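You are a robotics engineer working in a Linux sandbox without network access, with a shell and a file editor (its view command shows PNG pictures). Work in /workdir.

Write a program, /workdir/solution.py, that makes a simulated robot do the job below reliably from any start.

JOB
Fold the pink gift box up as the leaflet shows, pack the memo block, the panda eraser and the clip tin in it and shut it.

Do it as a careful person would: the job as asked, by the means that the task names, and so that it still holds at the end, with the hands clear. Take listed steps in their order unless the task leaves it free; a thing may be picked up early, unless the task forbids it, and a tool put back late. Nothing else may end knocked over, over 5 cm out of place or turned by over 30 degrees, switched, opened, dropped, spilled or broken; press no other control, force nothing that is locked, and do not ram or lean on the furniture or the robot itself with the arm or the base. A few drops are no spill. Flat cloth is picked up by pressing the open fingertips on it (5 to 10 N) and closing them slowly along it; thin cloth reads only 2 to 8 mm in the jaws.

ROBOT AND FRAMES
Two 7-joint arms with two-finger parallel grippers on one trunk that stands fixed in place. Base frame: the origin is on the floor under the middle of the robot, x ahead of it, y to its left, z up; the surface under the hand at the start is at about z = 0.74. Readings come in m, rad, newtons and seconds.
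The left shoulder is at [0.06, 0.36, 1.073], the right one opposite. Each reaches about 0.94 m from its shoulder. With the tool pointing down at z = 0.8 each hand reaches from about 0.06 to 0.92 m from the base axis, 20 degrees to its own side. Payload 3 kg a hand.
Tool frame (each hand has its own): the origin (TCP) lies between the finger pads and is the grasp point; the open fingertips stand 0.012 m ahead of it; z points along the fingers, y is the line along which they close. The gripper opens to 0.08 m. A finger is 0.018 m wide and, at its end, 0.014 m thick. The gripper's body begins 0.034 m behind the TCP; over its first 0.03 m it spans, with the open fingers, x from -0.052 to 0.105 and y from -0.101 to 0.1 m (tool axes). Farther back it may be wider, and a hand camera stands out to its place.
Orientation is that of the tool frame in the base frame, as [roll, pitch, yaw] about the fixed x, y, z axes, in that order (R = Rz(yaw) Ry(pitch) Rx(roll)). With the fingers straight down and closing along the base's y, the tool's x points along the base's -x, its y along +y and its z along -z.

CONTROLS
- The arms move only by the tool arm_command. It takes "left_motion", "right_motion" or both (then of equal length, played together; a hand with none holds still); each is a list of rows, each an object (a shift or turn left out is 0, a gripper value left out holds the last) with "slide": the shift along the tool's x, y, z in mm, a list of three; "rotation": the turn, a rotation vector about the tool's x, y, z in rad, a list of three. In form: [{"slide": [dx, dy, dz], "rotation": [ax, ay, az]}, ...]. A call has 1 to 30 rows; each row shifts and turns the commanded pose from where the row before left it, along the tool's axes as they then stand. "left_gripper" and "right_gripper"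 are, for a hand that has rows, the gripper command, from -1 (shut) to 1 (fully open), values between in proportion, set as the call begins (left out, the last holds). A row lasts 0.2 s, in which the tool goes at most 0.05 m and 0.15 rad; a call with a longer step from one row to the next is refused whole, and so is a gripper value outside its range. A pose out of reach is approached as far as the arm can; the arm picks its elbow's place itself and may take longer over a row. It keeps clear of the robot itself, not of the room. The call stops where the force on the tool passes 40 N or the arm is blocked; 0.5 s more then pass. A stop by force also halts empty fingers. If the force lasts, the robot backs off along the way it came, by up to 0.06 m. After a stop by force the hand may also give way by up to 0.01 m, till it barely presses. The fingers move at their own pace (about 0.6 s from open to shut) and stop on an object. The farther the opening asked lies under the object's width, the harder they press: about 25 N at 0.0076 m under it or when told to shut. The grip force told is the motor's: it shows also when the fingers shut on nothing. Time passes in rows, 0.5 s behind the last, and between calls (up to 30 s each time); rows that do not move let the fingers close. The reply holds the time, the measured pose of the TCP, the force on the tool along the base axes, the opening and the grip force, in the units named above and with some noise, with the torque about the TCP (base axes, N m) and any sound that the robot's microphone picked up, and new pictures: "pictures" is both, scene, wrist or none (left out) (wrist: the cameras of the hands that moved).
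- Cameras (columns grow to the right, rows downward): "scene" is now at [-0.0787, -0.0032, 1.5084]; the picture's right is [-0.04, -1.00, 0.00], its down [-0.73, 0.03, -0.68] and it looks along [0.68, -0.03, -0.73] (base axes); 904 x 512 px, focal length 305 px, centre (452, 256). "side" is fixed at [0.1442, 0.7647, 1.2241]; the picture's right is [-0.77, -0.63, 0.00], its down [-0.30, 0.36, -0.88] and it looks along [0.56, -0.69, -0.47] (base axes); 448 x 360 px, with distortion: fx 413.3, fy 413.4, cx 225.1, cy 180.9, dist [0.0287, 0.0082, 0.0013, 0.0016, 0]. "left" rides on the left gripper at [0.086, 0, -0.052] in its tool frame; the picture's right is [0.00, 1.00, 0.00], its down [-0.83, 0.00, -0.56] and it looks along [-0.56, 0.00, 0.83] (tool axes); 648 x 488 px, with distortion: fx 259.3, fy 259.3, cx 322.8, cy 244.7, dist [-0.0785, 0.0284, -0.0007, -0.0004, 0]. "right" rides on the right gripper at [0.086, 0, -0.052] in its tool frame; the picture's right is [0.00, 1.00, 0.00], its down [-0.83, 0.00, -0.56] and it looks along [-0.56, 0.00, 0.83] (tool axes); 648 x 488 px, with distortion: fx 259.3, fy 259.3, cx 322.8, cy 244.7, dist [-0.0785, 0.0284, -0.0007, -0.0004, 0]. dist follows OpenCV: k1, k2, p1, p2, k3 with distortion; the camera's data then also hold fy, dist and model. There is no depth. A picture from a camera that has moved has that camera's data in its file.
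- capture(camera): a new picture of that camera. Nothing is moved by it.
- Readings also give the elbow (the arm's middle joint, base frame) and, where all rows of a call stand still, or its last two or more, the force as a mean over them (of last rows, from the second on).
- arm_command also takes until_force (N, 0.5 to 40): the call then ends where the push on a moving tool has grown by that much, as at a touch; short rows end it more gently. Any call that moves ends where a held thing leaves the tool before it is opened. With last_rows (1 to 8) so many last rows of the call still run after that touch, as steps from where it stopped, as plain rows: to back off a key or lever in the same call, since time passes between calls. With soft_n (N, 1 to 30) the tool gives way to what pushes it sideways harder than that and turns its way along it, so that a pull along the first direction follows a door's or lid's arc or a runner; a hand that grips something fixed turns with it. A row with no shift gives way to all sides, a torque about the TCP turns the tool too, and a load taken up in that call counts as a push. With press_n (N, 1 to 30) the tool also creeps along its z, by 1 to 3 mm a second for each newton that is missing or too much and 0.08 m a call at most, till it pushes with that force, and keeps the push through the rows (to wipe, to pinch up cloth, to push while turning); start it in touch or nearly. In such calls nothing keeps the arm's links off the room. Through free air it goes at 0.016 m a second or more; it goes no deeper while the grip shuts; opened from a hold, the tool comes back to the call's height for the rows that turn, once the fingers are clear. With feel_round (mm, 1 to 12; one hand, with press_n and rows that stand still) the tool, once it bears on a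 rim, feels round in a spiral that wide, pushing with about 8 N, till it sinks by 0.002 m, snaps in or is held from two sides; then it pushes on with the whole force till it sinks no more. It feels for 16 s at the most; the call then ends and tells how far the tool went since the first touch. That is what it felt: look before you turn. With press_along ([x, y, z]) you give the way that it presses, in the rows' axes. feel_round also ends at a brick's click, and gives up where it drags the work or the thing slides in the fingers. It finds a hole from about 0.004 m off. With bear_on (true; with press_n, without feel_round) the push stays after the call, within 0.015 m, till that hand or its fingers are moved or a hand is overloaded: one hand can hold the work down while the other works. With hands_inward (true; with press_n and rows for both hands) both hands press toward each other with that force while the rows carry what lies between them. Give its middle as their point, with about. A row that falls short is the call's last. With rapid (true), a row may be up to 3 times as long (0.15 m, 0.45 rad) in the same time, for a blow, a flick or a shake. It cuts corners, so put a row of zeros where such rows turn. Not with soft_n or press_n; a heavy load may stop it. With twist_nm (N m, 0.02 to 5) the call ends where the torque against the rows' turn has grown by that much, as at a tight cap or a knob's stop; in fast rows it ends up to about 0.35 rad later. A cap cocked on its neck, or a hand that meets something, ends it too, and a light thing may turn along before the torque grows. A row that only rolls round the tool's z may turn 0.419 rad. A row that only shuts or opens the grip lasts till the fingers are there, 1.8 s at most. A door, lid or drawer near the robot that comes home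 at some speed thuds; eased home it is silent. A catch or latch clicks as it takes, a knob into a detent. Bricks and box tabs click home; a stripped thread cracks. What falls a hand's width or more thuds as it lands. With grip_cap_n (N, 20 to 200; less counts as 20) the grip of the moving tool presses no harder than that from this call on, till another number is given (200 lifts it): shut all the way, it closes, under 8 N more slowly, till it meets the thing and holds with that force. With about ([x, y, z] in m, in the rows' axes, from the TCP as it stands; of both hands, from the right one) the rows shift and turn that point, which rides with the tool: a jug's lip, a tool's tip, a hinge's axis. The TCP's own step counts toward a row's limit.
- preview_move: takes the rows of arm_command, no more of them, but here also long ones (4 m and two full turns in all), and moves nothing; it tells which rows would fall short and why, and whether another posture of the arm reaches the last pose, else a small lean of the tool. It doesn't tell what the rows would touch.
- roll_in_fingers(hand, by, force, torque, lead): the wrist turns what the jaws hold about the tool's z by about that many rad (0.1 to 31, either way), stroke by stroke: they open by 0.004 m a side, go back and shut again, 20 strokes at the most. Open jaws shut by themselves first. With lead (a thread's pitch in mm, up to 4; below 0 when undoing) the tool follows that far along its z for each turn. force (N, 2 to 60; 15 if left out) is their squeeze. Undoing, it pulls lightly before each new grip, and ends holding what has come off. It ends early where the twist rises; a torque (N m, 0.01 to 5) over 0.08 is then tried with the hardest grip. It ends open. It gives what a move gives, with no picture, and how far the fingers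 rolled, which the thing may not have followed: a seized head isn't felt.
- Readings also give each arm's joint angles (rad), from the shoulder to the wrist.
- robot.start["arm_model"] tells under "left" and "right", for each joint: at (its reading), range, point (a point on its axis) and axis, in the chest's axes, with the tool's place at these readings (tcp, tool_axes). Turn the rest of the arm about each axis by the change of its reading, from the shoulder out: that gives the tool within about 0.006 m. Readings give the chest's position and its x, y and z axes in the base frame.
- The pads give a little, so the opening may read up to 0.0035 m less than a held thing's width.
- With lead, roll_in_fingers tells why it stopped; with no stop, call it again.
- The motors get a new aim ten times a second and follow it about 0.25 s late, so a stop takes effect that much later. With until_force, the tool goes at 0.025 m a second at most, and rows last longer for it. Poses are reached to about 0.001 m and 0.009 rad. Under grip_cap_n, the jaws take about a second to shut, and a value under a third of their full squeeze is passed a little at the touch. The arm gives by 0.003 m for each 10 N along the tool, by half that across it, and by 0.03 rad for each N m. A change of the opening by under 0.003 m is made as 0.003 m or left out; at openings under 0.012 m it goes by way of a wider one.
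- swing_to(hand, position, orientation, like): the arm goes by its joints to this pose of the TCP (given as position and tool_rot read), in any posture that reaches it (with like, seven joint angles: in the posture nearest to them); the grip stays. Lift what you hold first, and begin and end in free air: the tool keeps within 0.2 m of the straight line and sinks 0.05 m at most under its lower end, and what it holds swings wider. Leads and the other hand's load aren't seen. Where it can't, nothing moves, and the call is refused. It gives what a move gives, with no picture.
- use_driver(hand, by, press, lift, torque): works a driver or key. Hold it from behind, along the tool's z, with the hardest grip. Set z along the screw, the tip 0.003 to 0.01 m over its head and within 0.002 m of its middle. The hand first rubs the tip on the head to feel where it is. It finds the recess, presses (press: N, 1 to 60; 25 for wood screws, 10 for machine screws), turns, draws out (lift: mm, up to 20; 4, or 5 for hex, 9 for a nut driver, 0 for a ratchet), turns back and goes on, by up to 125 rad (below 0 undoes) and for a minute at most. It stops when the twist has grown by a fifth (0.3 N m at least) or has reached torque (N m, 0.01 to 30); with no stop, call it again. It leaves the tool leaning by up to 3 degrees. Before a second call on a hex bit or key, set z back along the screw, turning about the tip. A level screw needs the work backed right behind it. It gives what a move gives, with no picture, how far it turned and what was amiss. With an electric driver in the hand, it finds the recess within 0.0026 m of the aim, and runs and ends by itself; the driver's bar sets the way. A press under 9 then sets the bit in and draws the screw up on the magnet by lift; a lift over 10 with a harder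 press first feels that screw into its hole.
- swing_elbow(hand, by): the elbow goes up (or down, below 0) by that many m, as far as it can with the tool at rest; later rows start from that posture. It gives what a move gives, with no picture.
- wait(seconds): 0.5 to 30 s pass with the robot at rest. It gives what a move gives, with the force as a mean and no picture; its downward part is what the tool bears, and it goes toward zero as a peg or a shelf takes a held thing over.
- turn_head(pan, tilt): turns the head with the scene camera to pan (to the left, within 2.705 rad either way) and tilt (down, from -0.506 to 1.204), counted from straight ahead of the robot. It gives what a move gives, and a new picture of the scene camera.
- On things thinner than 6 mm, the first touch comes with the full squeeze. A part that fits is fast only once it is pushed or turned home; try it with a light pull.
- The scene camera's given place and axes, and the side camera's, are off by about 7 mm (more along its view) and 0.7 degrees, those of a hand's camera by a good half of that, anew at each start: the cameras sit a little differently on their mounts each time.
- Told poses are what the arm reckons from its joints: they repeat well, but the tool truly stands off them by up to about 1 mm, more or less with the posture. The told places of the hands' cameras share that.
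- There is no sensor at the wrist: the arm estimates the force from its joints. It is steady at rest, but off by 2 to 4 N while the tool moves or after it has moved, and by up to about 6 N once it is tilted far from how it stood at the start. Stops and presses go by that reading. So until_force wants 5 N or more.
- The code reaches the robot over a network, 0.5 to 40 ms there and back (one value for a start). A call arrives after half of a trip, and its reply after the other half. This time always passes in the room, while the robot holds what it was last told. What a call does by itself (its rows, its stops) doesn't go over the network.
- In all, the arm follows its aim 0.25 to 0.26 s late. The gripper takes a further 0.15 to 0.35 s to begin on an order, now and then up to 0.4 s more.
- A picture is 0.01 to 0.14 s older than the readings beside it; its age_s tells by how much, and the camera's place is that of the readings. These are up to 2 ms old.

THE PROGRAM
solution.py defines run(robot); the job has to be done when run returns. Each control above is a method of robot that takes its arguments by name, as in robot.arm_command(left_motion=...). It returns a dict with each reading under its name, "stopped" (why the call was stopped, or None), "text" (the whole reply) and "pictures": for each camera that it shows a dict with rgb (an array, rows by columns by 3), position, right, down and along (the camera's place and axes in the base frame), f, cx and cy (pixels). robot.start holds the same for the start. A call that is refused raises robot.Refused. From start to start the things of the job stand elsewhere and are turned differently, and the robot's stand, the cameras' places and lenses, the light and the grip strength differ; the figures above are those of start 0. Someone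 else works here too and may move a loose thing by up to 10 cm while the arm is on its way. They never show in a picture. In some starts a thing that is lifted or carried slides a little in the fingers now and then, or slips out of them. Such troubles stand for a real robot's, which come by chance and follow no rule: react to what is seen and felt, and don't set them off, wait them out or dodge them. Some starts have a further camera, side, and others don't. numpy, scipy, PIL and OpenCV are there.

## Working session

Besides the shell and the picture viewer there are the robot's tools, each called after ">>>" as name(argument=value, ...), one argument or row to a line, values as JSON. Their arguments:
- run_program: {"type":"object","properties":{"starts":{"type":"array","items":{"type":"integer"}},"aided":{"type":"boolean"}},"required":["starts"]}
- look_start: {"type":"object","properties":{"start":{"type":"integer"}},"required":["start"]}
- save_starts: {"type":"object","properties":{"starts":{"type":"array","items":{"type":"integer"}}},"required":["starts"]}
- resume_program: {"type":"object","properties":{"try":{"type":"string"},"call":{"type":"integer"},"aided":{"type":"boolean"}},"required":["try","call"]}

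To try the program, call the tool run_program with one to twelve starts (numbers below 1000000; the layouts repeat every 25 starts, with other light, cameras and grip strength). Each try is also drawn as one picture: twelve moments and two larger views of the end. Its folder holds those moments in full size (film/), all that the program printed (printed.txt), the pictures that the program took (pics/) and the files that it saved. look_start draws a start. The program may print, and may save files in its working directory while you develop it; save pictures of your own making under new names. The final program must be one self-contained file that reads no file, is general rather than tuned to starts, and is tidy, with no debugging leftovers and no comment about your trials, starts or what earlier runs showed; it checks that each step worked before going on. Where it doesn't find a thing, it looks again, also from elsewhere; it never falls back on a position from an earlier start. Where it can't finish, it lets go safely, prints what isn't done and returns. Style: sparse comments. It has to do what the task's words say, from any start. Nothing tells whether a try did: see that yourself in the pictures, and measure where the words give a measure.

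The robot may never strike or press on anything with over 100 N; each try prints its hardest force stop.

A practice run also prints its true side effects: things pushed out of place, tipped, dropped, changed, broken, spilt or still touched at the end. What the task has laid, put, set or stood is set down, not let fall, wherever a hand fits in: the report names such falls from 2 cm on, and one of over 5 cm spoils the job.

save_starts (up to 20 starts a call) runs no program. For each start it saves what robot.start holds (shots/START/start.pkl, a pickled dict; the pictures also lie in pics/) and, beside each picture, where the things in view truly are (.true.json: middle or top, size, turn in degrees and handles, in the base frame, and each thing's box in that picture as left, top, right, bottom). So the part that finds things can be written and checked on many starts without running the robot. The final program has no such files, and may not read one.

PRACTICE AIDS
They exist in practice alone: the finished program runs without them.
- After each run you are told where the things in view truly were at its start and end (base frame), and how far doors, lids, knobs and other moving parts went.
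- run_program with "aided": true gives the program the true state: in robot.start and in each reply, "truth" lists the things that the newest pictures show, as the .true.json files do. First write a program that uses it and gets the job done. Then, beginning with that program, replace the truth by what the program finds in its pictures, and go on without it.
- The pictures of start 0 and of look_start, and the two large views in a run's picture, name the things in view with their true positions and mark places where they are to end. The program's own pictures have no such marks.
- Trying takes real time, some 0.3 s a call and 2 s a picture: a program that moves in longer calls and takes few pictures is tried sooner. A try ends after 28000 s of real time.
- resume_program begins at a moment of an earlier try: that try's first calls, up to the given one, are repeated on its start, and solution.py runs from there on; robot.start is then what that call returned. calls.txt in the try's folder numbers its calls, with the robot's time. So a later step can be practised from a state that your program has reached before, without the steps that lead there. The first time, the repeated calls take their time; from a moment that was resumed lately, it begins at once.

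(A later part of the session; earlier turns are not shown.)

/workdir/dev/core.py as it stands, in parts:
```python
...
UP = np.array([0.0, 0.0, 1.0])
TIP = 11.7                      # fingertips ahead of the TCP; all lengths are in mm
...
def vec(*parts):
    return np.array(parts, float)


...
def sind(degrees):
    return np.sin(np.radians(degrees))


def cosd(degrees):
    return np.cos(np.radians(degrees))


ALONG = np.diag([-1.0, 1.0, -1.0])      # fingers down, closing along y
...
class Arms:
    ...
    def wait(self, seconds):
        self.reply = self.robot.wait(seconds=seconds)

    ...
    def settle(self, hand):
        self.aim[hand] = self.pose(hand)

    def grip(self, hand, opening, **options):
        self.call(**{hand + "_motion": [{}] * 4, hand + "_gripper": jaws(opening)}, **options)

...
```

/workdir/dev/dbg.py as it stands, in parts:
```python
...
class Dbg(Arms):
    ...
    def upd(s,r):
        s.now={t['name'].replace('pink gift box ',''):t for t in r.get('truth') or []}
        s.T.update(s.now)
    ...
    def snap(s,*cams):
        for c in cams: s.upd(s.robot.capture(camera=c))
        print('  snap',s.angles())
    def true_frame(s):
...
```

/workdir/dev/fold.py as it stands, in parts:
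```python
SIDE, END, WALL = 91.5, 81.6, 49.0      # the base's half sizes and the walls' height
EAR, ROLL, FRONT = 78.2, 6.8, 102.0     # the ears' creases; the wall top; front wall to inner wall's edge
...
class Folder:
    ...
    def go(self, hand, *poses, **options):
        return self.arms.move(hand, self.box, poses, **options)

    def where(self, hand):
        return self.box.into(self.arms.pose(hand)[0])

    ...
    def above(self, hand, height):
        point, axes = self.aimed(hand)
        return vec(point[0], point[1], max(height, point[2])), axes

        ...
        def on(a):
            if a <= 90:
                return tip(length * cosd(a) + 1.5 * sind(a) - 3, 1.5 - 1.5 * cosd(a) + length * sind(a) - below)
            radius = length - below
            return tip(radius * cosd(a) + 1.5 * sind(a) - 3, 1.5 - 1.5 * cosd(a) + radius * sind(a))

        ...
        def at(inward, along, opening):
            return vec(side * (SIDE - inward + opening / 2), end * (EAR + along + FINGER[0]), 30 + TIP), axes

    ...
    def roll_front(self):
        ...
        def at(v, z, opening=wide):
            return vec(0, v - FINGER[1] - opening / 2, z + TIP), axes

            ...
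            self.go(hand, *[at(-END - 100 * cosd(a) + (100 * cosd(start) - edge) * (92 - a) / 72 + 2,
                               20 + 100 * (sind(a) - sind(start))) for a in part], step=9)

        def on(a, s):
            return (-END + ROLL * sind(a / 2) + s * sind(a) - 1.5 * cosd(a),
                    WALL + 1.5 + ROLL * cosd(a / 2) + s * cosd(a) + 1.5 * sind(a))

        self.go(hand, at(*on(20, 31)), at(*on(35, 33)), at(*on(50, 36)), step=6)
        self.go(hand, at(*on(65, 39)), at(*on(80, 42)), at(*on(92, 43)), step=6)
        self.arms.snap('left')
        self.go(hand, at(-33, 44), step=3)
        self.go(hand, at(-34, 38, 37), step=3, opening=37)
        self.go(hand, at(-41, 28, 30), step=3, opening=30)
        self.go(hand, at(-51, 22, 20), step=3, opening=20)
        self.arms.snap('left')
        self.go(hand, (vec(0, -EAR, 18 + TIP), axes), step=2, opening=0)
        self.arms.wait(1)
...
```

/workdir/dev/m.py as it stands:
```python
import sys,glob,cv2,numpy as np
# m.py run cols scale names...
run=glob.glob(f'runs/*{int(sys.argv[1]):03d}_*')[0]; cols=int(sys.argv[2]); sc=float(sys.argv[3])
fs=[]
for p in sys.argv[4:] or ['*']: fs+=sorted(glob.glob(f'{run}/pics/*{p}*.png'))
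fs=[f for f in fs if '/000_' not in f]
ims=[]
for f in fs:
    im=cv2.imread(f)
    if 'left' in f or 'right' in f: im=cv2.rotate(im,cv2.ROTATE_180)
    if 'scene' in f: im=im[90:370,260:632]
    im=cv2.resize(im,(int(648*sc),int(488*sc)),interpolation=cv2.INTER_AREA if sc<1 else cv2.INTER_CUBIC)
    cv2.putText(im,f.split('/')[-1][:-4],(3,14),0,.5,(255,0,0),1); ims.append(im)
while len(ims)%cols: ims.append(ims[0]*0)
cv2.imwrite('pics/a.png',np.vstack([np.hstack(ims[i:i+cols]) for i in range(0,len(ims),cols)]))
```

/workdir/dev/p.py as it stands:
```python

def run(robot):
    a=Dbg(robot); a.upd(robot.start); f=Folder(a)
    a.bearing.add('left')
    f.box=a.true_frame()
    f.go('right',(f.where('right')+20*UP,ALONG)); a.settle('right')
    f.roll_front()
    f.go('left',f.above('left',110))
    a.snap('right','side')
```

>>> run_program(
  starts=[23,0,1],
  aided=true,
)

```text
start 23: the program ran to its end; ended at 245 s after 122 calls; force stops 3, the hardest at 43 N; side effects: none; picture: runs/023_start23/film.png
truly, at the start (base frame, m): pink gift box middle [0.714, 0.175, 0.741], turned 25.0 degrees; memo block middle [0.73, -0.17, 0.753], turned -26.0 degrees; pink gift box inside top [0.713, 0.176, 0.743], turned 25.0 degrees; panda eraser middle [0.769, -0.1, 0.752], turned -35.0 degrees; clip tin middle [0.687, -0.246, 0.753], turned -29.0 degrees; pink gift box left back ear middle [0.564, 0.221, 0.741], turned to 0.0 degrees (shut 90.0, open 0.0); pink gift box left lid wing middle [0.528, 0.32, 0.741], turned to 0.0 degrees (shut 90.0, open 0.0); pink gift box left side middle [0.609, 0.125, 0.741], turned to 0.0 degrees (shut 90.0, open 0.0); pink gift box back wall middle [0.669, 0.271, 0.741], turned to -0.0 degrees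 (shut 90.0, open 0.0); pink gift box lid middle [0.625, 0.362, 0.741], turned to -0.0 degrees (shut 90.0, open 0.0); pink gift box left front ear middle [0.655, 0.028, 0.741], turned to -0.0 degrees (shut 90.0, open 0.0); pink gift box lid flap middle [0.584, 0.45, 0.741], turned to 0.0 degrees (shut 90.0, open 0.0); blue present tray middle [0.726, -0.177, 0.746], turned -119.0 degrees; pink gift box front wall middle [0.759, 0.079, 0.741], turned to -0.0 degrees (shut 90.0, open 0.0); pink gift box right back ear middle [0.774, 0.32, 0.741], turned to 0.0 degrees (shut 90.0, open 0.0); pink gift box right lid wing middle [0.72, 0.41, 0.741], turned to 0.0 degrees (shut 90.0, open 0.0)
truly, at the end (base frame, m): pink gift box middle [0.615, 0.204, 0.742], turned 3.0 degrees; memo block middle [0.73, -0.17, 0.753], turned -26.0 degrees; pink gift box inside top [0.615, 0.205, 0.743], turned 3.0 degrees; panda eraser middle [0.769, -0.1, 0.752], turned -35.0 degrees; clip tin middle [0.687, -0.246, 0.753], turned -29.0 degrees; pink gift box inner wall middle [0.621, 0.102, 0.811], turned to 3.0 degrees (shut 90.0, open 0.0); pink gift box wall top middle [0.621, 0.094, 0.784], turned to 50.0 degrees (shut 90.0, open 0.0); pink gift box front wall middle [0.621, 0.107, 0.761], turned to 53.6 degrees (shut 90.0, open 0.0); pink gift box left front ear middle [0.555, 0.123, 0.768], turned to 92.7 degrees (shut 90.0, open 0.0); pink gift box right front ear middle [0.684, 0.13, 0.768], turned to 91.9 degrees (shut 90.0, open 0.0); pink gift box lid middle [0.604, 0.411, 0.741], turned to 0.0 degrees (shut 90.0, open 0.0); pink gift box back wall middle [0.609, 0.31, 0.742], turned to -0.0 degrees (shut 90.0, open 0.0); pink gift box left side middle [0.522, 0.198, 0.766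], turned to 85.3 degrees (shut 90.0, open 0.0); pink gift box right side middle [0.709, 0.209, 0.766], turned to 85.7 degrees (shut 90.0, open 0.0); pink gift box right back ear middle [0.677, 0.284, 0.768], turned to 92.2 degrees (shut 90.0, open 0.0); pink gift box right lid wing middle [0.709, 0.42, 0.742], turned to 0.2 degrees (shut 90.0, open 0.0)
truly, parts that move: pink gift box left back ear turns from 90 (shut) to 0 (open) degrees: 0 at the start, -21.8 to 156.9 on the way, 91.7 at the end; pink gift box left lid wing turns from 90 (shut) to 0 (open) degrees: 0 at the start, 0 to 0 on the way, -0 at the end; pink gift box left side turns from 90 (shut) to 0 (open) degrees: 0 at the start, -2.3 to 145.7 on the way, 85.3 at the end; pink gift box back wall turns from 90 (shut) to 0 (open) degrees: -0 at the start, -1.3 to 0.3 on the way, -0 at the end; pink gift box lid turns from 90 (shut) to 0 (open) degrees: -0 at the start, -0.2 to 0.2 on the way, 0 at the end; pink gift box left front ear turns from 90 (shut) to 0 (open) degrees: -0 at the start, -21.5 to 158.3 on the way, 92.7 at the end; pink gift box lid flap turns from 90 (shut) to 0 (open) degrees: 0 at the start, 0 to 0.1 on the way, 0.1 at the end; pink gift box front wall turns from 90 (shut) to 0 (open) degrees: -0 at the start, -0.3 to 96.9 on the way, 53.6 at the end
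14
92 r [  -0.2 -225.9   32.1]   F [ 0 -1  1] w48 | [0 0 2] 0  fw=15 rbe=92 lbe=92 rfe=92 
93 r [  -0.  -218.9   32.2] e[ -0.  -27.8   0.5]  F [ 1 -1  1] w47 | [0 0 2] 0  fw=16 rbe=92 lbe=92 rfe=92 TOUCH
edge 99.7990424269473
94 r [  -0.4 -200.2   63.9] e[-0.4 -2.9  1.4]  F [-1 -8  6] w46 | [0 0 2] 0  iw=9 wt=10 fw=27 rbe=92 lbe=92 rfe=92 
95 r [  -0.5 -159.7   89.5]   F [ 0 -3  4] w47 | [0 1 2] 0  iw=14 wt=32 fw=43 lfe=93 rfe=92 rbe=92 
96 r [  -0.5 -112.4   98.8]   F [ 1 -2  6] w48 | [0 1 2] 0  iw=10 wt=30 fw=78 lfe=93 rfe=92 rbe=92 
97 r [ -0.6 -89.9  92.7]   F [ 2 -3  4] w47 | [0 1 2] 0  iw=10 wt=32 fw=93 lfe=106 rfe=107 rbe=92 
98 r [  0.3 -72.2  71.7] e[ 0.3 -1.   4.8]  F [-4 -9 13] w46 | [0 1 1] 0  wt=60 iw=12 fw=97 lfe=129 rfe=138 rbe=92 
  snap wt=60 iw=12 fw=97 lfe=129 rfe=138 rbe=92
99 r [  0.9 -71.1  69.3] e[ 0.9 -0.6 13.6]  F [ -9 -14  27] w45 | [1 0 1] 0  wt=60 iw=15 fw=97 lfe=130 rfe=135 rbe=92 
100 r [  1.4 -65.3  68.9] e[ 1.4  0.7 19.2] ea2 F [ -9 -13  35] w34 | [2 1 1] 0  wt=60 iw=16 fw=97 lfe=131 rfe=133 ls=78 
101 r [  3.5 -62.6  71.7] e[ 3.5  6.9 32. ] ea3 F [-2 -6 10] w31 | [4 3 1] 0  wt=60 iw=13 fw=96 lfe=125 rfe=128 ls=78 stopped in row 2 (right hand): the force on the tool passed its limit at 43 N (the readings are from after the stop); the commanded pose is now the measured one
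102 r [  4.1 -66.6  64.8] e[ 4.1  7.9 31.1]  F [0 0 6] w20 | [5 3 1] 0  iw=7 wt=90 fw=82 lfe=101 rfe=100 ls=88 stopped in row 12 (right hand): the force on the tool passed its limit at 42 N (the readings are from after the stop); the commanded pose is now the measured one
  snap iw=7 wt=90 fw=82 lfe=101 rfe=100 ls=88
103 r [  5.3 -68.3  64.9] e[ 5.3  9.9 35.2] ea2 F [ 0 -1  9] w10 | [5 5 1] 0  wt=84 iw=6 fw=91 lfe=98 rfe=97 rbe=92 stopped in row 15 (right hand): the force on the tool passed its limit at 42 N (the readings are from after the stop); the commanded pose is now the measured one
  wait wt=84 iw=6 fw=88 lfe=96 rfe=95 rbe=92
  snap wt=84 iw=6 fw=88 lfe=96 rfe=95 rbe=92
104 r [  5.4 -67.4  66.3]   F [ 0 -1  3] w40 | [5 6 1] 0  wt=79 iw=7 fw=91 lfe=97 rfe=96 rbe=92 
105 r [  5.  -68.4 107.5] e[-0.3 -0.1 -2.5]  F [0 0 0] w40 | [5 6 1] 0  iw=3 wt=50 fw=54 lfe=93 rfe=92 rbe=92 
106 l [ 14.1 190.1  39.8] e[ 3.1  2.  24.6]  F [ 0 -1  0] w79 | [5 6 2] 0  iw=3 wt=50 fw=54 lfe=93 rfe=92 rbe=92 
107 l [ 10.9 188.3 110.2]   F [ 2  0 -1] w79 | [5 6 2] 0  iw=3 wt=50 fw=54 lfe=93 rfe=92 ls=85 rs=86 rbe=92 
  snap iw=3 wt=50 fw=54 lfe=93 rfe=92 ls=85 rs=86 rbe=92

start 0: the program ran to its end; ended at 243 s after 122 calls; force stops 5, the hardest at 46 N; side effects: none; picture: runs/023_start0/film.png
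truly, at the start (base frame, m): pink gift box middle [0.591, 0.111, 0.741], turned -13.0 degrees; memo block middle [0.663, -0.159, 0.753], turned 112.0 degrees; pink gift box inside top [0.591, 0.113, 0.743], turned -13.0 degrees; panda eraser middle [0.587, -0.185, 0.752], turned 103.0 degrees; clip tin middle [0.746, -0.131, 0.753], turned 109.0 degrees; pink gift box left side middle [0.478, 0.136, 0.741], turned to 0.0 degrees (shut 90.0, open 0.0); pink gift box left back ear middle [0.501, 0.239, 0.741], turned to 0.0 degrees (shut 90.0, open 0.0); blue present tray middle [0.67, -0.157, 0.746], turned 19.0 degrees; pink gift box back wall middle [0.614, 0.215, 0.741], turned to -0.0 degrees (shut 90.0, open 0.0); pink gift box left front ear middle [0.454, 0.031, 0.741], turned to -0.0 degrees (shut 90.0, open 0.0); pink gift box front wall middle [0.568, 0.007, 0.741], turned to -0.0 degrees (shut 90.0, open 0.0); pink gift box left lid wing middle [0.533, 0.339, 0.741], turned to 0.0 degrees (shut 90.0, open 0.0); pink gift box wall top middle [0.562, -0.02, 0.741], turned to -0.0 degrees (shut 90.0, open 0.0); pink gift box inner wall middle [0.556, -0.047, 0.741], turned to 0.0 degrees (shut 90.0, open 0.0); pink gift box lid middle [0.636, 0.313, 0.741], turned to 0.0 degrees (shut 90.0, open 0.0); pink gift box right side middle [0.704, 0.086, 0.741], turned to 0.0 degrees (shut 90.0, open 0.0)
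truly, at the end (base frame, m): pink gift box middle [0.573, 0.194, 0.742], turned -4.0 degrees; memo block middle [0.663, -0.159, 0.753], turned 112.0 degrees; pink gift box inside top [0.573, 0.196, 0.743], turned -4.0 degrees; panda eraser middle [0.587, -0.185, 0.752], turned 103.0 degrees; clip tin middle [0.746, -0.131, 0.753], turned 109.0 degrees; pink gift box inner wall middle [0.565, 0.095, 0.811], turned to 1.5 degrees (shut 90.0, open 0.0); pink gift box wall top middle [0.564, 0.086, 0.785], turned to 52.4 degrees (shut 90.0, open 0.0); pink gift box front wall middle [0.565, 0.099, 0.762], turned to 55.7 degrees (shut 90.0, open 0.0); pink gift box left front ear middle [0.503, 0.122, 0.768], turned to 91.7 degrees (shut 90.0, open 0.0); pink gift box right front ear middle [0.631, 0.112, 0.768], turned to 92.2 degrees (shut 90.0, open 0.0); pink gift box lid middle [0.588, 0.401, 0.741], turned to 0.0 degrees (shut 90.0, open 0.0); pink gift box back wall middle [0.581, 0.3, 0.741], turned to -0.0 degrees (shut 90.0, open 0.0); pink gift box right back ear middle [0.644, 0.267, 0.768], turned to 90.9 degrees (shut 90.0, open 0.0); pink gift box left back ear middle [0.513, 0.276, 0.768], turned to 91.3 degrees (shut 90.0, open 0.0); pink gift box right side middle [0.666, 0.187, 0.766], turned to 86.1 degrees (shut 90.0, open 0.0); pink gift box left side middle [0.479, 0.201, 0.766], turned to 85.4 degrees (shut 90.0, open 0.0)
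truly, parts that move: pink gift box left side turns from 90 (shut) to 0 (open) degrees: 0 at the start, -0.1 to 145.9 on the way, 85.4 at the end; pink gift box left back ear turns from 90 (shut) to 0 (open) degrees: 0 at the start, -22.4 to 157.7 on the way, 91.3 at the end; pink gift box back wall turns from 90 (shut) to 0 (open) degrees: -0 at the start, -1.4 to 1.5 on the way, -0 at the end; pink gift box left front ear turns from 90 (shut) to 0 (open) degrees: -0 at the start, -22.1 to 156.8 on the way, 91.7 at the end; pink gift box front wall turns from 90 (shut) to 0 (open) degrees: -0 at the start, -0.2 to 101.5 on the way, 55.7 at the end; pink gift box left lid wing turns from 90 (shut) to 0 (open) degrees: 0 at the start, 0 to 0.3 on the way, 0.3 at the end; pink gift box wall top turns from 90 (shut) to 0 (open) degrees: -0 at the start, -0.5 to 90.8 on the way, 52.4 at the end; pink gift box inner wall turns from 90 (shut) to 0 (open) degrees: 0 at the start, 0 to 13.1 on the way, 1.5 at the end
e 98.68773004872358
94 r [   0.4 -198.9   63.8] e[ 0.4 -2.5  1.3]  F [ -1 -10   4] w47 | [0 0 1] 1  iw=7 wt=8 fw=31 rbe=91 lbe=92 rfe=92 
95 r [   0.3 -159.2   90.2]   F [ 0 -5  3] w48 | [0 0 1] 1  iw=11 wt=12 fw=56 lfe=92 rfe=92 rbe=91 
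96 r [  -0.4 -113.7   96.8]   F [ 0 -2  0] w48 | [0 0 1] 1  iw=6 wt=6 fw=91 lfe=92 rfe=92 rbe=91 
97 r [ -0.2 -90.2  92.4]   F [-3 -5  1] w48 | [0 0 4] 1 2 wt=27 iw=12 fw=95 bw=2 lfe=124 rfe=133 rbe=91 
98 r [  0.  -72.2  70.7] e[ 0.  -1.1  3.8]  F [-3 -8  9] w47 | [0 0 1] 1  wt=56 iw=11 fw=101 lfe=140 rfe=148 rbe=91 
  snap wt=56 iw=11 fw=101 lfe=140 rfe=148 rbe=91
99 r [  0.6 -70.7  67.7] e[ 0.6 -0.2 12. ]  F [-11 -15  26] w46 | [1 0 1] 1  wt=56 iw=13 fw=102 lfe=142 rfe=144 rs=73 
100 r [  2.7 -63.6  70. ] e[ 2.7  2.4 20.3] ea2 F [0 0 6] w37 | [3 4 1] 1  wt=58 iw=10 fw=100 rfe=137 lfe=139 rbe=91 stopped in row 3 (right hand): the force on the tool passed its limit at 42 N (the readings are from after the stop); the commanded pose is now the measured one
101 r [  4.2 -60.1  70.5] e[ 4.2  9.4 30.8] ea3 F [-1 -2  6] w30 | [5 6 1] 1  wt=61 iw=9 fw=97 lfe=130 rfe=133 rbe=91 stopped in row 10 (right hand): the force on the tool passed its limit at 42 N (the readings are from after the stop); the commanded pose is now the measured one
102 r [  4.1 -65.6  64. ] e[ 4.1  8.9 30.3]  F [0 1 5] w20 | [5 6 1] 1  wt=90 iw=8 fw=83 lfe=98 rfe=98 rbe=91 stopped in row 12 (right hand): the force on the tool passed its limit at 46 N (the readings are from after the stop); the commanded pose is now the measured one
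  snap wt=90 iw=8 fw=83 lfe=98 rfe=98 rbe=91
103 r [  4.6 -66.9  64.4] e[ 4.6 11.3 34.7]  F [1 1 6] w1 | [5 6 2] 1  wt=91 iw=5 fw=83 lfe=91 rfe=91 rbe=91 stopped in row 14 (right hand): the force on the tool passed its limit at 43 N (the readings are from after the stop); the commanded pose is now the measured one
  wait wt=91 iw=5 fw=83 lfe=91 rfe=91 rbe=91
  snap wt=91 iw=5 fw=83 lfe=91 rfe=91 rbe=91
104 r [  4.1 -66.7  65.3]   F [-1  0  2] w40 | [ 5 13  1] 1  wt=81 iw=5 fw=91 lfe=96 rfe=95 rbe=91 lbe=91 
105 r [  4.2 -68.  107.6] e[-0.4 -1.1 -2.4]  F [ 0 -1 -1] w40 | [ 5 13  1] 1  iw=2 wt=52 fw=56 lfe=92 rfe=92 rbe=91 lbe=91 
106 l [ 11.7 191.2  39.9] e[ 2.   1.  25.1]  F [-1  2 -1] w80 | [ 5 13  2] 1  iw=2 wt=52 fw=56 lfe=92 rfe=92 rbe=91 lbe=91 
107 l [  9.3 190.6 109.6]   F [ 0  1 -2] w80 | [ 5 13  2] 1  iw=2 wt=52 fw=56 lfe=92 rfe=92 rbe=91 lbe=91 rs=86 ls=85 
  snap iw=2 wt=52 fw=56 lfe=92 rfe=92 rbe=91 lbe=91 rs=86 ls=85

start 1: the program ran to its end; ended at 243 s after 117 calls; force stops 5, the hardest at 44 N; side effects: none; picture: runs/023_start1/film.png
truly, at the start (base frame, m): pink gift box middle [0.642, 0.247, 0.741], turned -5.0 degrees; memo block middle [0.658, -0.07, 0.753], turned -75.0 degrees; pink gift box inside top [0.642, 0.249, 0.743], turned -5.0 degrees; panda eraser middle [0.736, -0.053, 0.752], turned -84.0 degrees; clip tin middle [0.572, -0.089, 0.753], turned -78.0 degrees; pink gift box left back ear middle [0.535, 0.362, 0.741], turned to 0.0 degrees (shut 90.0, open 0.0); blue present tray middle [0.65, -0.072, 0.746], turned -168.0 degrees; pink gift box back wall middle [0.651, 0.353, 0.741], turned to -0.0 degrees (shut 90.0, open 0.0); pink gift box left lid wing middle [0.554, 0.466, 0.741], turned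 to 0.0 degrees (shut 90.0, open 0.0); pink gift box left side middle [0.526, 0.257, 0.741], turned to 0.0 degrees (shut 90.0, open 0.0); pink gift box lid middle [0.659, 0.454, 0.741], turned to 0.0 degrees (shut 90.0, open 0.0); pink gift box right back ear middle [0.766, 0.343, 0.741], turned to 0.0 degrees (shut 90.0, open 0.0); pink gift box lid flap middle [0.667, 0.55, 0.741], turned to 0.0 degrees (shut 90.0, open 0.0); pink gift box right lid wing middle [0.765, 0.448, 0.741], turned to 0.0 degrees (shut 90.0, open 0.0); pink gift box left front ear middle [0.517, 0.15, 0.741], turned to -0.0 degrees (shut 90.0, open 0.0); pink gift box right side middle [0.758, 0.237, 0.741], turned to 0.0 degrees (shut 90.0, open 0.0)
truly, at the end (base frame, m): pink gift box middle [0.582, 0.248, 0.742], turned -1.0 degrees; memo block middle [0.658, -0.07, 0.753], turned -75.0 degrees; pink gift box inside top [0.582, 0.25, 0.743], turned -1.0 degrees; panda eraser middle [0.736, -0.053, 0.752], turned -84.0 degrees; clip tin middle [0.572, -0.089, 0.753], turned -78.0 degrees; pink gift box inner wall middle [0.58, 0.148, 0.811], turned to 1.4 degrees (shut 90.0, open 0.0); pink gift box wall top middle [0.58, 0.139, 0.785], turned to 52.5 degrees (shut 90.0, open 0.0); pink gift box front wall middle [0.58, 0.152, 0.762], turned to 54.6 degrees (shut 90.0, open 0.0); pink gift box left front ear middle [0.516, 0.172, 0.768], turned to 92.0 degrees (shut 90.0, open 0.0); pink gift box right front ear middle [0.645, 0.17, 0.768], turned to 93.1 degrees (shut 90.0, open 0.0); pink gift box lid middle [0.585, 0.455, 0.741], turned to 0.0 degrees (shut 90.0, open 0.0); pink gift box back wall middle [0.584, 0.354, 0.742], turned to -0.0 degrees (shut 90.0, open 0.0); pink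 gift box left side middle [0.488, 0.249, 0.766], turned to 85.4 degrees (shut 90.0, open 0.0); pink gift box right side middle [0.675, 0.247, 0.766], turned to 85.5 degrees (shut 90.0, open 0.0); pink gift box right back ear middle [0.649, 0.325, 0.768], turned to 91.3 degrees (shut 90.0, open 0.0); pink gift box left back ear middle [0.517, 0.327, 0.768], turned to 91.4 degrees (shut 90.0, open 0.0)
truly, parts that move: pink gift box left back ear turns from 90 (shut) to 0 (open) degrees: 0 at the start, -22.3 to 156.7 on the way, 91.4 at the end; pink gift box back wall turns from 90 (shut) to 0 (open) degrees: -0 at the start, -1.4 to 0.2 on the way, -0 at the end; pink gift box left lid wing turns from 90 (shut) to 0 (open) degrees: 0 at the start, 0 to 0 on the way, 0 at the end; pink gift box left side turns from 90 (shut) to 0 (open) degrees: 0 at the start, -1.5 to 145.9 on the way, 85.4 at the end; pink gift box lid turns from 90 (shut) to 0 (open) degrees: 0 at the start, -0.1 to 0.9 on the way, 0 at the end; pink gift box right back ear turns from 90 (shut) to 0 (open) degrees: 0 at the start, -22.8 to 156.4 on the way, 91.3 at the end; pink gift box lid flap turns from 90 (shut) to 0 (open) degrees: 0 at the start, 0 to 0.1 on the way, 0.1 at the end; pink gift box right lid wing turns from 90 (shut) to 0 (open) degrees: 0 at the start, 0 to 0.2 on the way, 0.2 at the end
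 2] 0  fw=16 rbe=91 lbe=92 TOUCH
edge 99.70077971582967
89 r [  -0.2 -200.    63.4] e[-0.2 -2.9  0.9]  F [ -1 -10   5] w47 | [0 0 1] 0  iw=9 wt=10 fw=26 rbe=91 lbe=92 lfe=92 
90 r [   0.  -160.2   89.4]   F [ 2 -5  0] w48 | [0 0 1] 0  iw=13 wt=30 fw=44 lfe=92 rfe=93 rbe=91 
91 r [  -0.3 -113.1   97.5]   F [ 1 -2  2] w48 | [0 0 1] 0  iw=9 wt=26 fw=80 lfe=92 rfe=93 rbe=91 
92 r [ -0.6 -90.4  91.6]   F [ 0 -5  1] w48 | [0 0 1] 0  iw=10 wt=30 fw=94 lfe=113 rfe=114 rbe=91 
93 r [  0.1 -72.1  71.5] e[ 0.1 -0.9  4.6]  F [ -5 -11  13] w47 | [1 1 1] 0  wt=56 iw=13 fw=99 lfe=133 rfe=145 rbe=91 
  snap wt=56 iw=13 fw=99 lfe=133 rfe=145 rbe=91
94 r [  0.5 -71.2  69.3] e[ 0.5 -0.7 13.6] ea2 F [ -8 -16  27] w46 | [1 1 1] 0  wt=56 iw=14 fw=99 lfe=135 rfe=140 rbe=91 
95 r [  2.3 -64.5  71.7] e[ 2.3  1.5 22. ] ea2 F [ 0 -3  8] w37 | [3 4 1] 0  wt=59 iw=10 fw=98 lfe=131 rfe=134 rbe=91 stopped in row 3 (right hand): the force on the tool passed its limit at 43 N (the readings are from after the stop); the commanded pose is now the measured one
96 r [  3.6 -61.3  70.2] e[ 3.6  8.2 30.5] ea3 F [ 1 -3  6] w30 | [4 6 1] 0  wt=63 iw=10 fw=96 lfe=128 rfe=131 rbe=91 stopped in row 10 (right hand): the force on the tool passed its limit at 44 N (the readings are from after the stop); the commanded pose is now the measured one
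97 r [  3.6 -65.7  64.4] e[ 3.6  8.8 30.7]  F [ 1 -1  4] w20 | [4 6 1] 0  wt=91 iw=6 fw=83 lfe=101 rfe=102 ls=89 stopped in row 12 (right hand): the force on the tool passed its limit at 42 N (the readings are from after the stop); the commanded pose is now the measured one
  snap wt=91 iw=6 fw=83 lfe=101 rfe=102 ls=89
98 r [  3.9 -67.5  64.5] e[ 3.9 10.7 34.8]  F [ 0 -1  6] w0 | [5 6 2] 0  wt=91 iw=5 fw=84 lfe=93 rfe=94 rbe=91 stopped in row 15 (right hand): the force on the tool passed its limit at 42 N (the readings are from after the stop); the commanded pose is now the measured one
  wait iw=6 wt=92 fw=80 lfe=90 rfe=90 rbe=91
  snap iw=6 wt=92 fw=80 lfe=90 rfe=90 rbe=91
99 r [  3.7 -66.2  65.4]   F [ 0 -1  1] w40 | [5 7 1] 0  wt=82 iw=5 fw=91 lfe=95 rfe=96 rbe=91 
100 r [  3.8 -68.  108. ] e[-0.1 -0.5 -2. ]  F [1 1 0] w40 | [5 7 1] 0  iw=1 wt=52 fw=55 lfe=92 rfe=93 rbe=91 
101 l [ 12.7 191.4  39.6] e[ 2.9  2.2 24.3]  F [0 1 1] w80 | [5 7 2] 0  iw=1 wt=52 fw=55 lfe=92 rfe=93 rbe=91 
102 l [  9.4 189.  109.9]   F [1 0 2] w80 | [5 7 2] 0  iw=1 wt=52 fw=55 lfe=92 rfe=93 ls=85 rs=86 rbe=91 lbe=91 
  snap iw=1 wt=52 fw=55 lfe=92 rfe=93 ls=85 rs=86 rbe=91 lbe=91
```

```bash
cd /workdir; sed -n 44,62p runs/023_start0/printed.txt | cut -c1-170; grep -n "" runs/023_start0/calls.txt | sed -n 96,106p
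```

```text
36 l [-133.9   56.1   44. ] e[-2.2  1.1 -1.1]  F [-5  5 -1] w0 | [3 2 2] -1  fw=1 ls=50 rs=25 lfe=1 
  wait fw=1 ls=50 rs=25 lfe=1
37 l [-162.    55.1   39.4]   F [0 1 0] w0 | [3 2 1] -1  fw=1 ls=23 rs=25 lfe=1 
38 r [  9.8 -65.9  26.2] e[-0.9 -1.   9.6]  F [ 0  0 -1] w80 | [3 2 2] -1  fw=1 ls=23 rs=25 lfe=1 
39 r [  10.6 -159.6   24. ]   F [0 1 2] w80 | [3 2 2] -1  fw=1 ls=23 lfe=1 rs=25 
40 r [  10.2 -160.5   14.9] e[ 0.2 -0.5  6.2]  F [0 0 3] w80 | [3 2 2] -1  ls=23 lfe=1 rs=25 TOUCH
41 r [  11.1 -159.6   14.5]   F [-6 -8 27] w80 | [3 2 2] -1  ls=23 lfe=1 rs=25 
frame [562.2 178.2] -4.5 6 t=70
42 l [-160.4    0.4   17.8]   F [0 1 0] w0 | [0 1 2] 0  ls=23 lfe=1 rs=25 
43 l [-111.9    0.4   52. ] e[-1.6  0.4 -0.5]  F [-4  2 -1] w0 | [3 1 6] -1 2 iw=1 ls=80 wt=1 lfe=1 bw=-1 rs=25 
44 l [-69.6   0.8  37.2] e[-2.9  0.8  5.1]  F [-10   5  14] w0 | [6 1 1] -2  ls=140 lfe=-5 lbe=-5 rs=25 
  wait ls=146 lfe=-22 lbe=-22 rs=25
45 l [-127.4    0.1   52.1]   F [1 2 0] w0 | [6 1 2] -2  ls=85 lfe=-7 lbe=-8 rs=25 
46 l [160.1   0.3  17.2]   F [0 1 0] w0 | [6 1 2] -2  rs=25 lfe=-7 ls=85 
47 l [111.6   0.6  52.3]   F [ 4  2 -1] w0 | [4 1 6] -1 2 iw=1 rs=87 wt=1 lfe=-7 bw=-1 ls=85 
48 l [73.3  1.2 40.6] e[6.6 1.2 8.5]  F [13  4 10] w0 | [2 2 1] 0  rs=140 rfe=-5 rbe=-5 lfe=-7 ls=85 lbe=-8 
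  wait rs=147 rfe=-26 rbe=-26 lfe=-7 ls=85 lbe=-8
49 l [126.5  -0.   52.6]   F [ 1  1 -2] w0 | [1 2 2] 0  rs=86 rfe=-9 rbe=-10 lfe=-7 ls=85 
frame [563.5 180. ] -4.4 6 t=103
96:96 202.2 s arm_command
97:97 203.1 s arm_command
98:98 207.6 s arm_command
99:99 208.9 s arm_command
100:100 211.0 s arm_command
101:101 212.7 s arm_command
102:102 214.3 s arm_command
103:103 216.6 s arm_command
104:104 219.1 s arm_command
105:105 221.6 s arm_command
106:106 223.1 s arm_command
```

```bash
cd /workdir && grep -n "^frame" runs/023_start0/printed.txt | tail -1; sed -n 92,104p runs/023_start0/calls.txt | tr '\n' ';'; grep -n "^8[4-9] \|^9[0-3] " runs/023_start0/printed.txt | cut -c1-120
```

```text
113:frame [566.7 181. ] -4.5 5 t=211
92 196.0 s arm_command;93 197.3 s arm_command;94 198.6 s arm_command;95 200.1 s wait;96 202.2 s arm_command;97 203.1 s arm_command;98 207.6 s arm_command;99 208.9 s arm_command;100 211.0 s arm_command;101 212.7 s arm_command;102 214.3 s arm_command;103 216.6 s arm_command;104 219.1 s arm_command;104:84 r [   0.7 -190.7   42. ] e[ 0.7 -2.9 -0.3]  F [ 0 -5  0] w0 | [1 1 1] 0  iw=7 wt=8 lbe=92 rbe=91 fw=10 ls=80 rs=8
105:85 r [   1.  -176.9   69.9] e[ 1.  -2.5 -0. ]  F [ 1 -5 -1] w0 | [1 1 1] 0  iw=10 wt=12 lbe=92 rbe=91 fw=24 ls=80 rs
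106:86 r [   1.2 -155.1   92.7] e[ 1.2 -1.8  0.4]  F [ 2 -3 -1] w0 | [1 1 1] 0  iw=11 wt=12 lbe=92 rbe=91 fw=42 ls=80 rs
108:87 r [   0.4 -206.    67.5]   F [ 0 -1  0] w0 | [1 1 1] 0  lbe=92 rbe=91 ls=80 rs=82 fw=17 lfe=92 rfe=92 
109:88 l [-1.7 44.2 29.2] e[-0.6  0.4 14. ]  F [ 0  1 -1] w0 | [1 1 1] 0  lbe=92 rbe=91 ls=80 rs=82 fw=17 lfe=92 rfe=92 
110:89 l [ 10.4 190.5  23.4]   F [2 2 0] w80 | [1 1 1] 0  fw=17 rbe=91 lbe=92 rfe=92 
111:90 l [ 10.6 191.2  15.2] e[0.6 1.2 6.5]  F [ 0  2 -1] w80 | [1 1 2] -1  fw=17 rbe=91 lbe=92 rfe=92 TOUCH
112:91 l [ 10.8 191.1  14.8]   F [-8  3 27] w80 | [1 1 1] -1  fw=17 rbe=91 lbe=92 rfe=92 
114:92 r [   0.2 -227.3   31.2]   F [-1  0  0] w48 | [0 0 2] -0  fw=17 rbe=91 lbe=92 rfe=92 
115:93 r [   0.1 -217.8   31.6] e[  0.1 -26.7  -0.1]  F [ 0 -3  0] w48 | [0 0 2] 1  fw=17 rbe=91 lbe=92 rfe=92 TOUCH
```

```bash
cd /workdir && python - <<'E'
s=open('dev/fold.py').read()
i=s.index("        self.go(hand, at(*on(65, 39))")
s=s[:i]+'''        self.go(hand, at(*on(65, 39)), at(*on(78, 42)), step=6)
        self.arms.wait(2)
        self.go(hand, at(-70, 85), at(-105, 102), at(-125, 106), step=12)

        def rim(wall, top):
            return (-END - WALL * cosd(wall) - 53 * cosd(wall + top), 1.5 + WALL * sind(wall) + 53 * sind(wall + top))

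        def under(wall, top, lead, opening):
            v, z = rim(wall, top)
            return at(v + lead, z, opening)

        self.go(hand, at(rim(54, 33)[0] + 13, 106, 0), opening=0)
        self.go(hand, *[under(*p, 13, 0) for p in ((54, 33), (55, 45), (57, 60))], step=4)
        self.go(hand, *[under(*p, 13, 0) for p in ((59, 75), (60, 90))], step=4)
        self.go(hand, *[under(*p, 13, 0) for p in ((60, 100), (60, 110))], step=4)
        self.arms.wait(4)
        self.arms.snap('right')
        self.go(hand, *[under(*p, 13, 0) for p in ((58, 90), (56, 70))], at(-75, 104, 0), step=8)
        self.go(hand, at(rim(55, 57)[0] + 4, 102), opening=wide)
        self.go(hand, *[under(*p, 4, wide) for p in ((55, 57), (63, 65), (72, 73))], step=4)
        self.go(hand, *[under(*p, 4, wide) for p in ((79, 81), (84, 88))], step=4)
        self.go(hand, at(-27, 51), at(-27, 44), step=3)
        self.arms.snap('right')
        self.go(hand, at(-28, 38, 43), step=3, opening=43)
        self.go(hand, at(-34, 28, 36), step=3, opening=36)
        self.go(hand, at(-47, 20, 23), step=3, opening=23)
        self.arms.snap('right')
        self.go(hand, (vec(0, -EAR, 18 + TIP), axes), step=2, opening=0)
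        self.arms.wait(1)
        self.arms.snap('right')
        self.arms.grip(hand, 40)
        self.go(hand, self.above(hand, 110))
'''
open('dev/fold.py','w').write(s)
open('dev/p.py','w').write('''

def run(robot):
    a=Dbg(robot); a.upd(robot.start); f=Folder(a)
    a.bearing.add('left')
    f.box=a.true_frame()
    f.go('right',(f.where('right')+20*UP,ALONG)); a.settle('right')
    f.roll_front()
    f.go('left',f.above('left',110))
    a.snap('right')
''')
E
cat dev/core.py dev/dbg.py dev/fold.py dev/p.py > solution.py
```

```text
(no output)
```

>>> resume_program(
  try="023_start0",
  call=100,
  aided=true,
)

```text
start 0: the program ran to its end; ended at 267 s after 34 calls; force stops 4, the hardest at 45 N; side effects: none; picture: runs/024_start0/film.png
truly, at the start (base frame, m): pink gift box middle [0.591, 0.111, 0.741], turned -13.0 degrees; memo block middle [0.663, -0.159, 0.753], turned 112.0 degrees; pink gift box inside top [0.591, 0.113, 0.743], turned -13.0 degrees; panda eraser middle [0.587, -0.185, 0.752], turned 103.0 degrees; clip tin middle [0.746, -0.131, 0.753], turned 109.0 degrees; pink gift box left side middle [0.478, 0.136, 0.741], turned to 0.0 degrees (shut 90.0, open 0.0); pink gift box left back ear middle [0.501, 0.239, 0.741], turned to 0.0 degrees (shut 90.0, open 0.0); blue present tray middle [0.67, -0.157, 0.746], turned 19.0 degrees; pink gift box back wall middle [0.614, 0.215, 0.741], turned to -0.0 degrees (shut 90.0, open 0.0); pink gift box left front ear middle [0.454, 0.031, 0.741], turned to -0.0 degrees (shut 90.0, open 0.0); pink gift box front wall middle [0.568, 0.007, 0.741], turned to -0.0 degrees (shut 90.0, open 0.0); pink gift box left lid wing middle [0.533, 0.339, 0.741], turned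 to 0.0 degrees (shut 90.0, open 0.0); pink gift box wall top middle [0.562, -0.02, 0.741], turned to -0.0 degrees (shut 90.0, open 0.0); pink gift box inner wall middle [0.556, -0.047, 0.741], turned to 0.0 degrees (shut 90.0, open 0.0); pink gift box lid middle [0.636, 0.313, 0.741], turned to 0.0 degrees (shut 90.0, open 0.0); pink gift box right side middle [0.704, 0.086, 0.741], turned to 0.0 degrees (shut 90.0, open 0.0)
truly, at the end (base frame, m): pink gift box middle [0.572, 0.191, 0.742], turned -5.0 degrees; memo block middle [0.663, -0.159, 0.753], turned 112.0 degrees; pink gift box inside top [0.572, 0.193, 0.743], turned -5.0 degrees; panda eraser middle [0.587, -0.185, 0.752], turned 103.0 degrees; clip tin middle [0.746, -0.131, 0.753], turned 109.0 degrees; pink gift box inner wall middle [0.563, 0.088, 0.806], turned to 1.5 degrees (shut 90.0, open 0.0); pink gift box wall top middle [0.562, 0.078, 0.781], turned to 63.1 degrees (shut 90.0, open 0.0); pink gift box front wall middle [0.563, 0.093, 0.76], turned to 47.7 degrees (shut 90.0, open 0.0); pink gift box left front ear middle [0.501, 0.119, 0.768], turned to 91.6 degrees (shut 90.0, open 0.0); pink gift box right front ear middle [0.629, 0.109, 0.768], turned to 92.1 degrees (shut 90.0, open 0.0); pink gift box lid middle [0.589, 0.398, 0.741], turned to 0.4 degrees (shut 90.0, open 0.0); pink gift box back wall middle [0.58, 0.297, 0.742], turned to -0.6 degrees (shut 90.0, open 0.0); pink gift box right back ear middle [0.643, 0.263, 0.768], turned to 90.9 degrees (shut 90.0, open 0.0); pink gift box left side middle [0.478, 0.199, 0.766], turned to 85.4 degrees (shut 90.0, open 0.0); pink gift box right side middle [0.664, 0.184, 0.766], turned to 86.1 degrees (shut 90.0, open 0.0); pink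 gift box left back ear middle [0.512, 0.274, 0.768], turned to 91.3 degrees (shut 90.0, open 0.0)
truly, parts that move: pink gift box left side turns from 90 (shut) to 0 (open) degrees: 0 at the start, -0.1 to 145.9 on the way, 85.4 at the end; pink gift box left back ear turns from 90 (shut) to 0 (open) degrees: 0 at the start, -22.4 to 157.7 on the way, 91.3 at the end; pink gift box back wall turns from 90 (shut) to 0 (open) degrees: -0 at the start, -1.4 to 1.3 on the way, -0.6 at the end; pink gift box left front ear turns from 90 (shut) to 0 (open) degrees: -0 at the start, -22.1 to 156.8 on the way, 91.6 at the end; pink gift box front wall turns from 90 (shut) to 0 (open) degrees: -0 at the start, -0.2 to 100.3 on the way, 47.7 at the end; pink gift box left lid wing turns from 90 (shut) to 0 (open) degrees: 0 at the start, 0 to 0.3 on the way, 0.3 at the end; pink gift box wall top turns from 90 (shut) to 0 (open) degrees: -0 at the start, -0.5 to 108.3 on the way, 63.1 at the end; pink gift box inner wall turns from 90 (shut) to 0 (open) degrees: 0 at the start, 0 to 13.2 on the way, 1.5 at the end
e=92 rs=73 
13 r [ -0.8 -51.6  66.8] e[-0.8  2.8  2. ]  F [-1  2  6] w0 | [0 0 1] -0  iw=11 wt=100 fw=56 lfe=109 rfe=106 ls=86 rs=86 
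  wait iw=11 wt=101 fw=56 lfe=109 rfe=106 ls=86 rs=86
  snap iw=11 wt=101 fw=56 lfe=109 rfe=106 ls=86 rs=86
14 r [ -0.9 -87.4 113.5] e[-0.9  1.1 -2.2]  F [ 0 -1  0] w0 | [0 0 2] -0  iw=2 wt=57 fw=50 lfe=92 rfe=92 rbe=91 
15 r [  -1.3 -122.6  111.7] e[-1.3  0.7 -2. ]  F [0 0 1] w48 | [0 0 2] -0  iw=2 wt=57 fw=50 lfe=92 rfe=92 rbe=91 
16 r [ -1.3 -86.1  87.5] e[-1.3  0.7 -2.7]  F [-1 -1 -1] w48 | [0 0 2] -0  iw=2 wt=57 fw=49 lfe=92 rfe=92 rbe=91 
17 r [ -0.6 -66.9  68.1]   F [ 0 -2  3] w48 | [0 0 1] -0  iw=3 wt=85 fw=57 lfe=92 rfe=92 ls=85 
18 r [ -0.9 -63.3  60.3] e[-0.9  1.2  4.6]  F [-2 -2 12] w49 | [0 0 1] -0  iw=5 wt=105 fw=56 lfe=95 rfe=94 ls=89 rs=89 
  snap iw=5 wt=105 fw=56 lfe=95 rfe=94 ls=89 rs=89
19 r [ -0.8 -63.4  60.1] e[-0.8 -0.4 10.4]  F [ -7 -10  24] w45 | [0 0 1] -0  iw=4 wt=105 fw=58 lfe=106 rfe=106 ls=89 rs=89 
20 r [  0.9 -63.2  61.7] e[ 0.9  2.3 22. ]  F [0 0 3] w48 | [2 2 2] 1  iw=5 wt=101 fw=54 lfe=98 rfe=98 ls=87 stopped in row 4 (right hand): the force on the tool passed its limit at 45 N (the readings are from after the stop); the commanded pose is now the measured one
21 r [  1.8 -63.3  64.2] e[ 1.8  8.7 32.5]  F [1 0 3] w35 | [3 2 2] 1  iw=5 wt=102 fw=53 lfe=93 rfe=93 ls=87 stopped in row 9 (right hand): the force on the tool passed its limit at 44 N (the readings are from after the stop); the commanded pose is now the measured one
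  snap iw=5 wt=102 fw=53 lfe=93 rfe=93 ls=87
22 r [  2.5 -66.8  63.3] e[ 2.5 11.4 33.6]  F [0 1 4] w24 | [ 5 10  2] -0  iw=5 l=1 wt=108 fw=36 lfe=92 rfe=92 bw=-1 rbe=91 stopped in row 14 (right hand): the force on the tool passed its limit at 43 N (the readings are from after the stop); the commanded pose is now the measured one
  wait iw=6 l=1 wt=108 fw=41 lfe=92 rfe=92 bw=-1 rbe=91
  snap iw=6 l=1 wt=108 fw=41 lfe=92 rfe=92 bw=-1 rbe=91
23 r [  2.9 -67.   63.5]   F [-1 -1  3] w40 | [ 5 10  2] -0  iw=4 l=1 wt=100 fw=37 lfe=92 rfe=92 bw=-1 rbe=91 
24 r [  2.1 -67.9 108.8]   F [-1  1 -1] w40 | [ 5 10  2] -0  iw=2 bw=-1 wt=63 fw=48 lfe=92 rfe=92 rbe=91 
25 l [ 11.8 190.3  39.5] e[ 2.1  0.2 24.6]  F [ 1  1 -1] w80 | [ 5 10  2] -0  iw=2 wt=63 bw=-1 fw=48 lfe=92 rfe=92 rbe=91 lbe=91 
26 l [  9.8 189.7 110.3]   F [ 0  1 -1] w80 | [ 5 10  2] -0  iw=2 wt=63 fw=48 lfe=92 rfe=92 bw=-1 rbe=91 ls=85 rs=86 lbe=91 
  snap iw=2 wt=63 fw=48 lfe=92 rfe=92 bw=-1 rbe=91 ls=85 rs=86 lbe=91
```

```bash
cd /workdir && sed -n 5,24p runs/024_start0/printed.txt | cut -c1-150; python dev/m.py 24 3 0.8
```

```text
edge 98.93942588361554
4 r [   0.3 -198.6   63.1] e[ 0.3 -2.   0.6]  F [ -1 -11   6] w46 | [0 0 1] -0  iw=9 wt=10 fw=28 rbe=91 lbe=92 rfe=92 
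5 r [   0.4 -159.9   89.1]   F [ 0 -5  3] w48 | [0 0 1] -0  iw=13 wt=21 fw=50 rfe=92 lfe=92 rbe=91 
6 r [  -1.1 -113.1   95.8] e[-1.1  0.5 -1.6]  F [-1 -2  1] w48 | [0 0 1] -0  iw=6 wt=14 fw=88 lfe=92 rfe=92 rbe=91 
7 r [ -0.7 -90.   90.8] e[-0.7 -0.3 -1.9]  F [-3 -5  2] w47 | [0 0 3] -0 1 wt=30 iw=12 fw=95 bw=1 lfe=123 rfe=130 rbe=91 
8 r [ -0.6 -74.3  76.2]   F [ 0 -4  2] w48 | [0 0 1] -0  wt=52 iw=10 fw=100 lfe=134 rfe=147 rbe=91 
  wait wt=52 iw=10 fw=100 lfe=134 rfe=141 rbe=91
9 r [  -0.6 -161.6  116. ] e[-0.6  0.9 -1.7]  F [-1 -1 -1] w48 | [0 0 2] -0  iw=1 wt=26 fw=54 rbe=91 rfe=92 lfe=92 
10 r [  -0.6 -112.9  115.8] e[-0.6  0.8 -1.9]  F [ 0 -1  0] w0 | [0 0 2] -0  iw=1 wt=26 fw=54 rfe=92 lfe=92 rbe=91 
11 r [ -0.7 -83.2 102.1]   F [ 1 -1  5] w0 | [0 0 1] -0  iw=10 wt=50 fw=55 rfe=92 lfe=92 rbe=91 
12 r [ -0.8 -59.2  81.9] e[-0.8  1.5 -0.2]  F [0 0 3] w0 | [0 0 1] -0  iw=11 wt=84 fw=55 rfe=92 lfe=92 rs=73 
13 r [ -0.8 -51.6  66.8] e[-0.8  2.8  2. ]  F [-1  2  6] w0 | [0 0 1] -0  iw=11 wt=100 fw=56 lfe=109 rfe=106 ls=86 rs=86 
  wait iw=11 wt=101 fw=56 lfe=109 rfe=106 ls=86 rs=86
  snap iw=11 wt=101 fw=56 lfe=109 rfe=106 ls=86 rs=86
14 r [ -0.9 -87.4 113.5] e[-0.9  1.1 -2.2]  F [ 0 -1  0] w0 | [0 0 2] -0  iw=2 wt=57 fw=50 lfe=92 rfe=92 rbe=91 
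15 r [  -1.3 -122.6  111.7] e[-1.3  0.7 -2. ]  F [0 0 1] w48 | [0 0 2] -0  iw=2 wt=57 fw=50 lfe=92 rfe=92 rbe=91 
16 r [ -1.3 -86.1  87.5] e[-1.3  0.7 -2.7]  F [-1 -1 -1] w48 | [0 0 2] -0  iw=2 wt=57 fw=49 lfe=92 rfe=92 rbe=91 
17 r [ -0.6 -66.9  68.1]   F [ 0 -2  3] w48 | [0 0 1] -0  iw=3 wt=85 fw=57 lfe=92 rfe=92 ls=85 
18 r [ -0.9 -63.3  60.3] e[-0.9  1.2  4.6]  F [-2 -2 12] w49 | [0 0 1] -0  iw=5 wt=105 fw=56 lfe=95 rfe=94 ls=89 rs=89 
  snap iw=5 wt=105 fw=56 lfe=95 rfe=94 ls=89 rs=89
```

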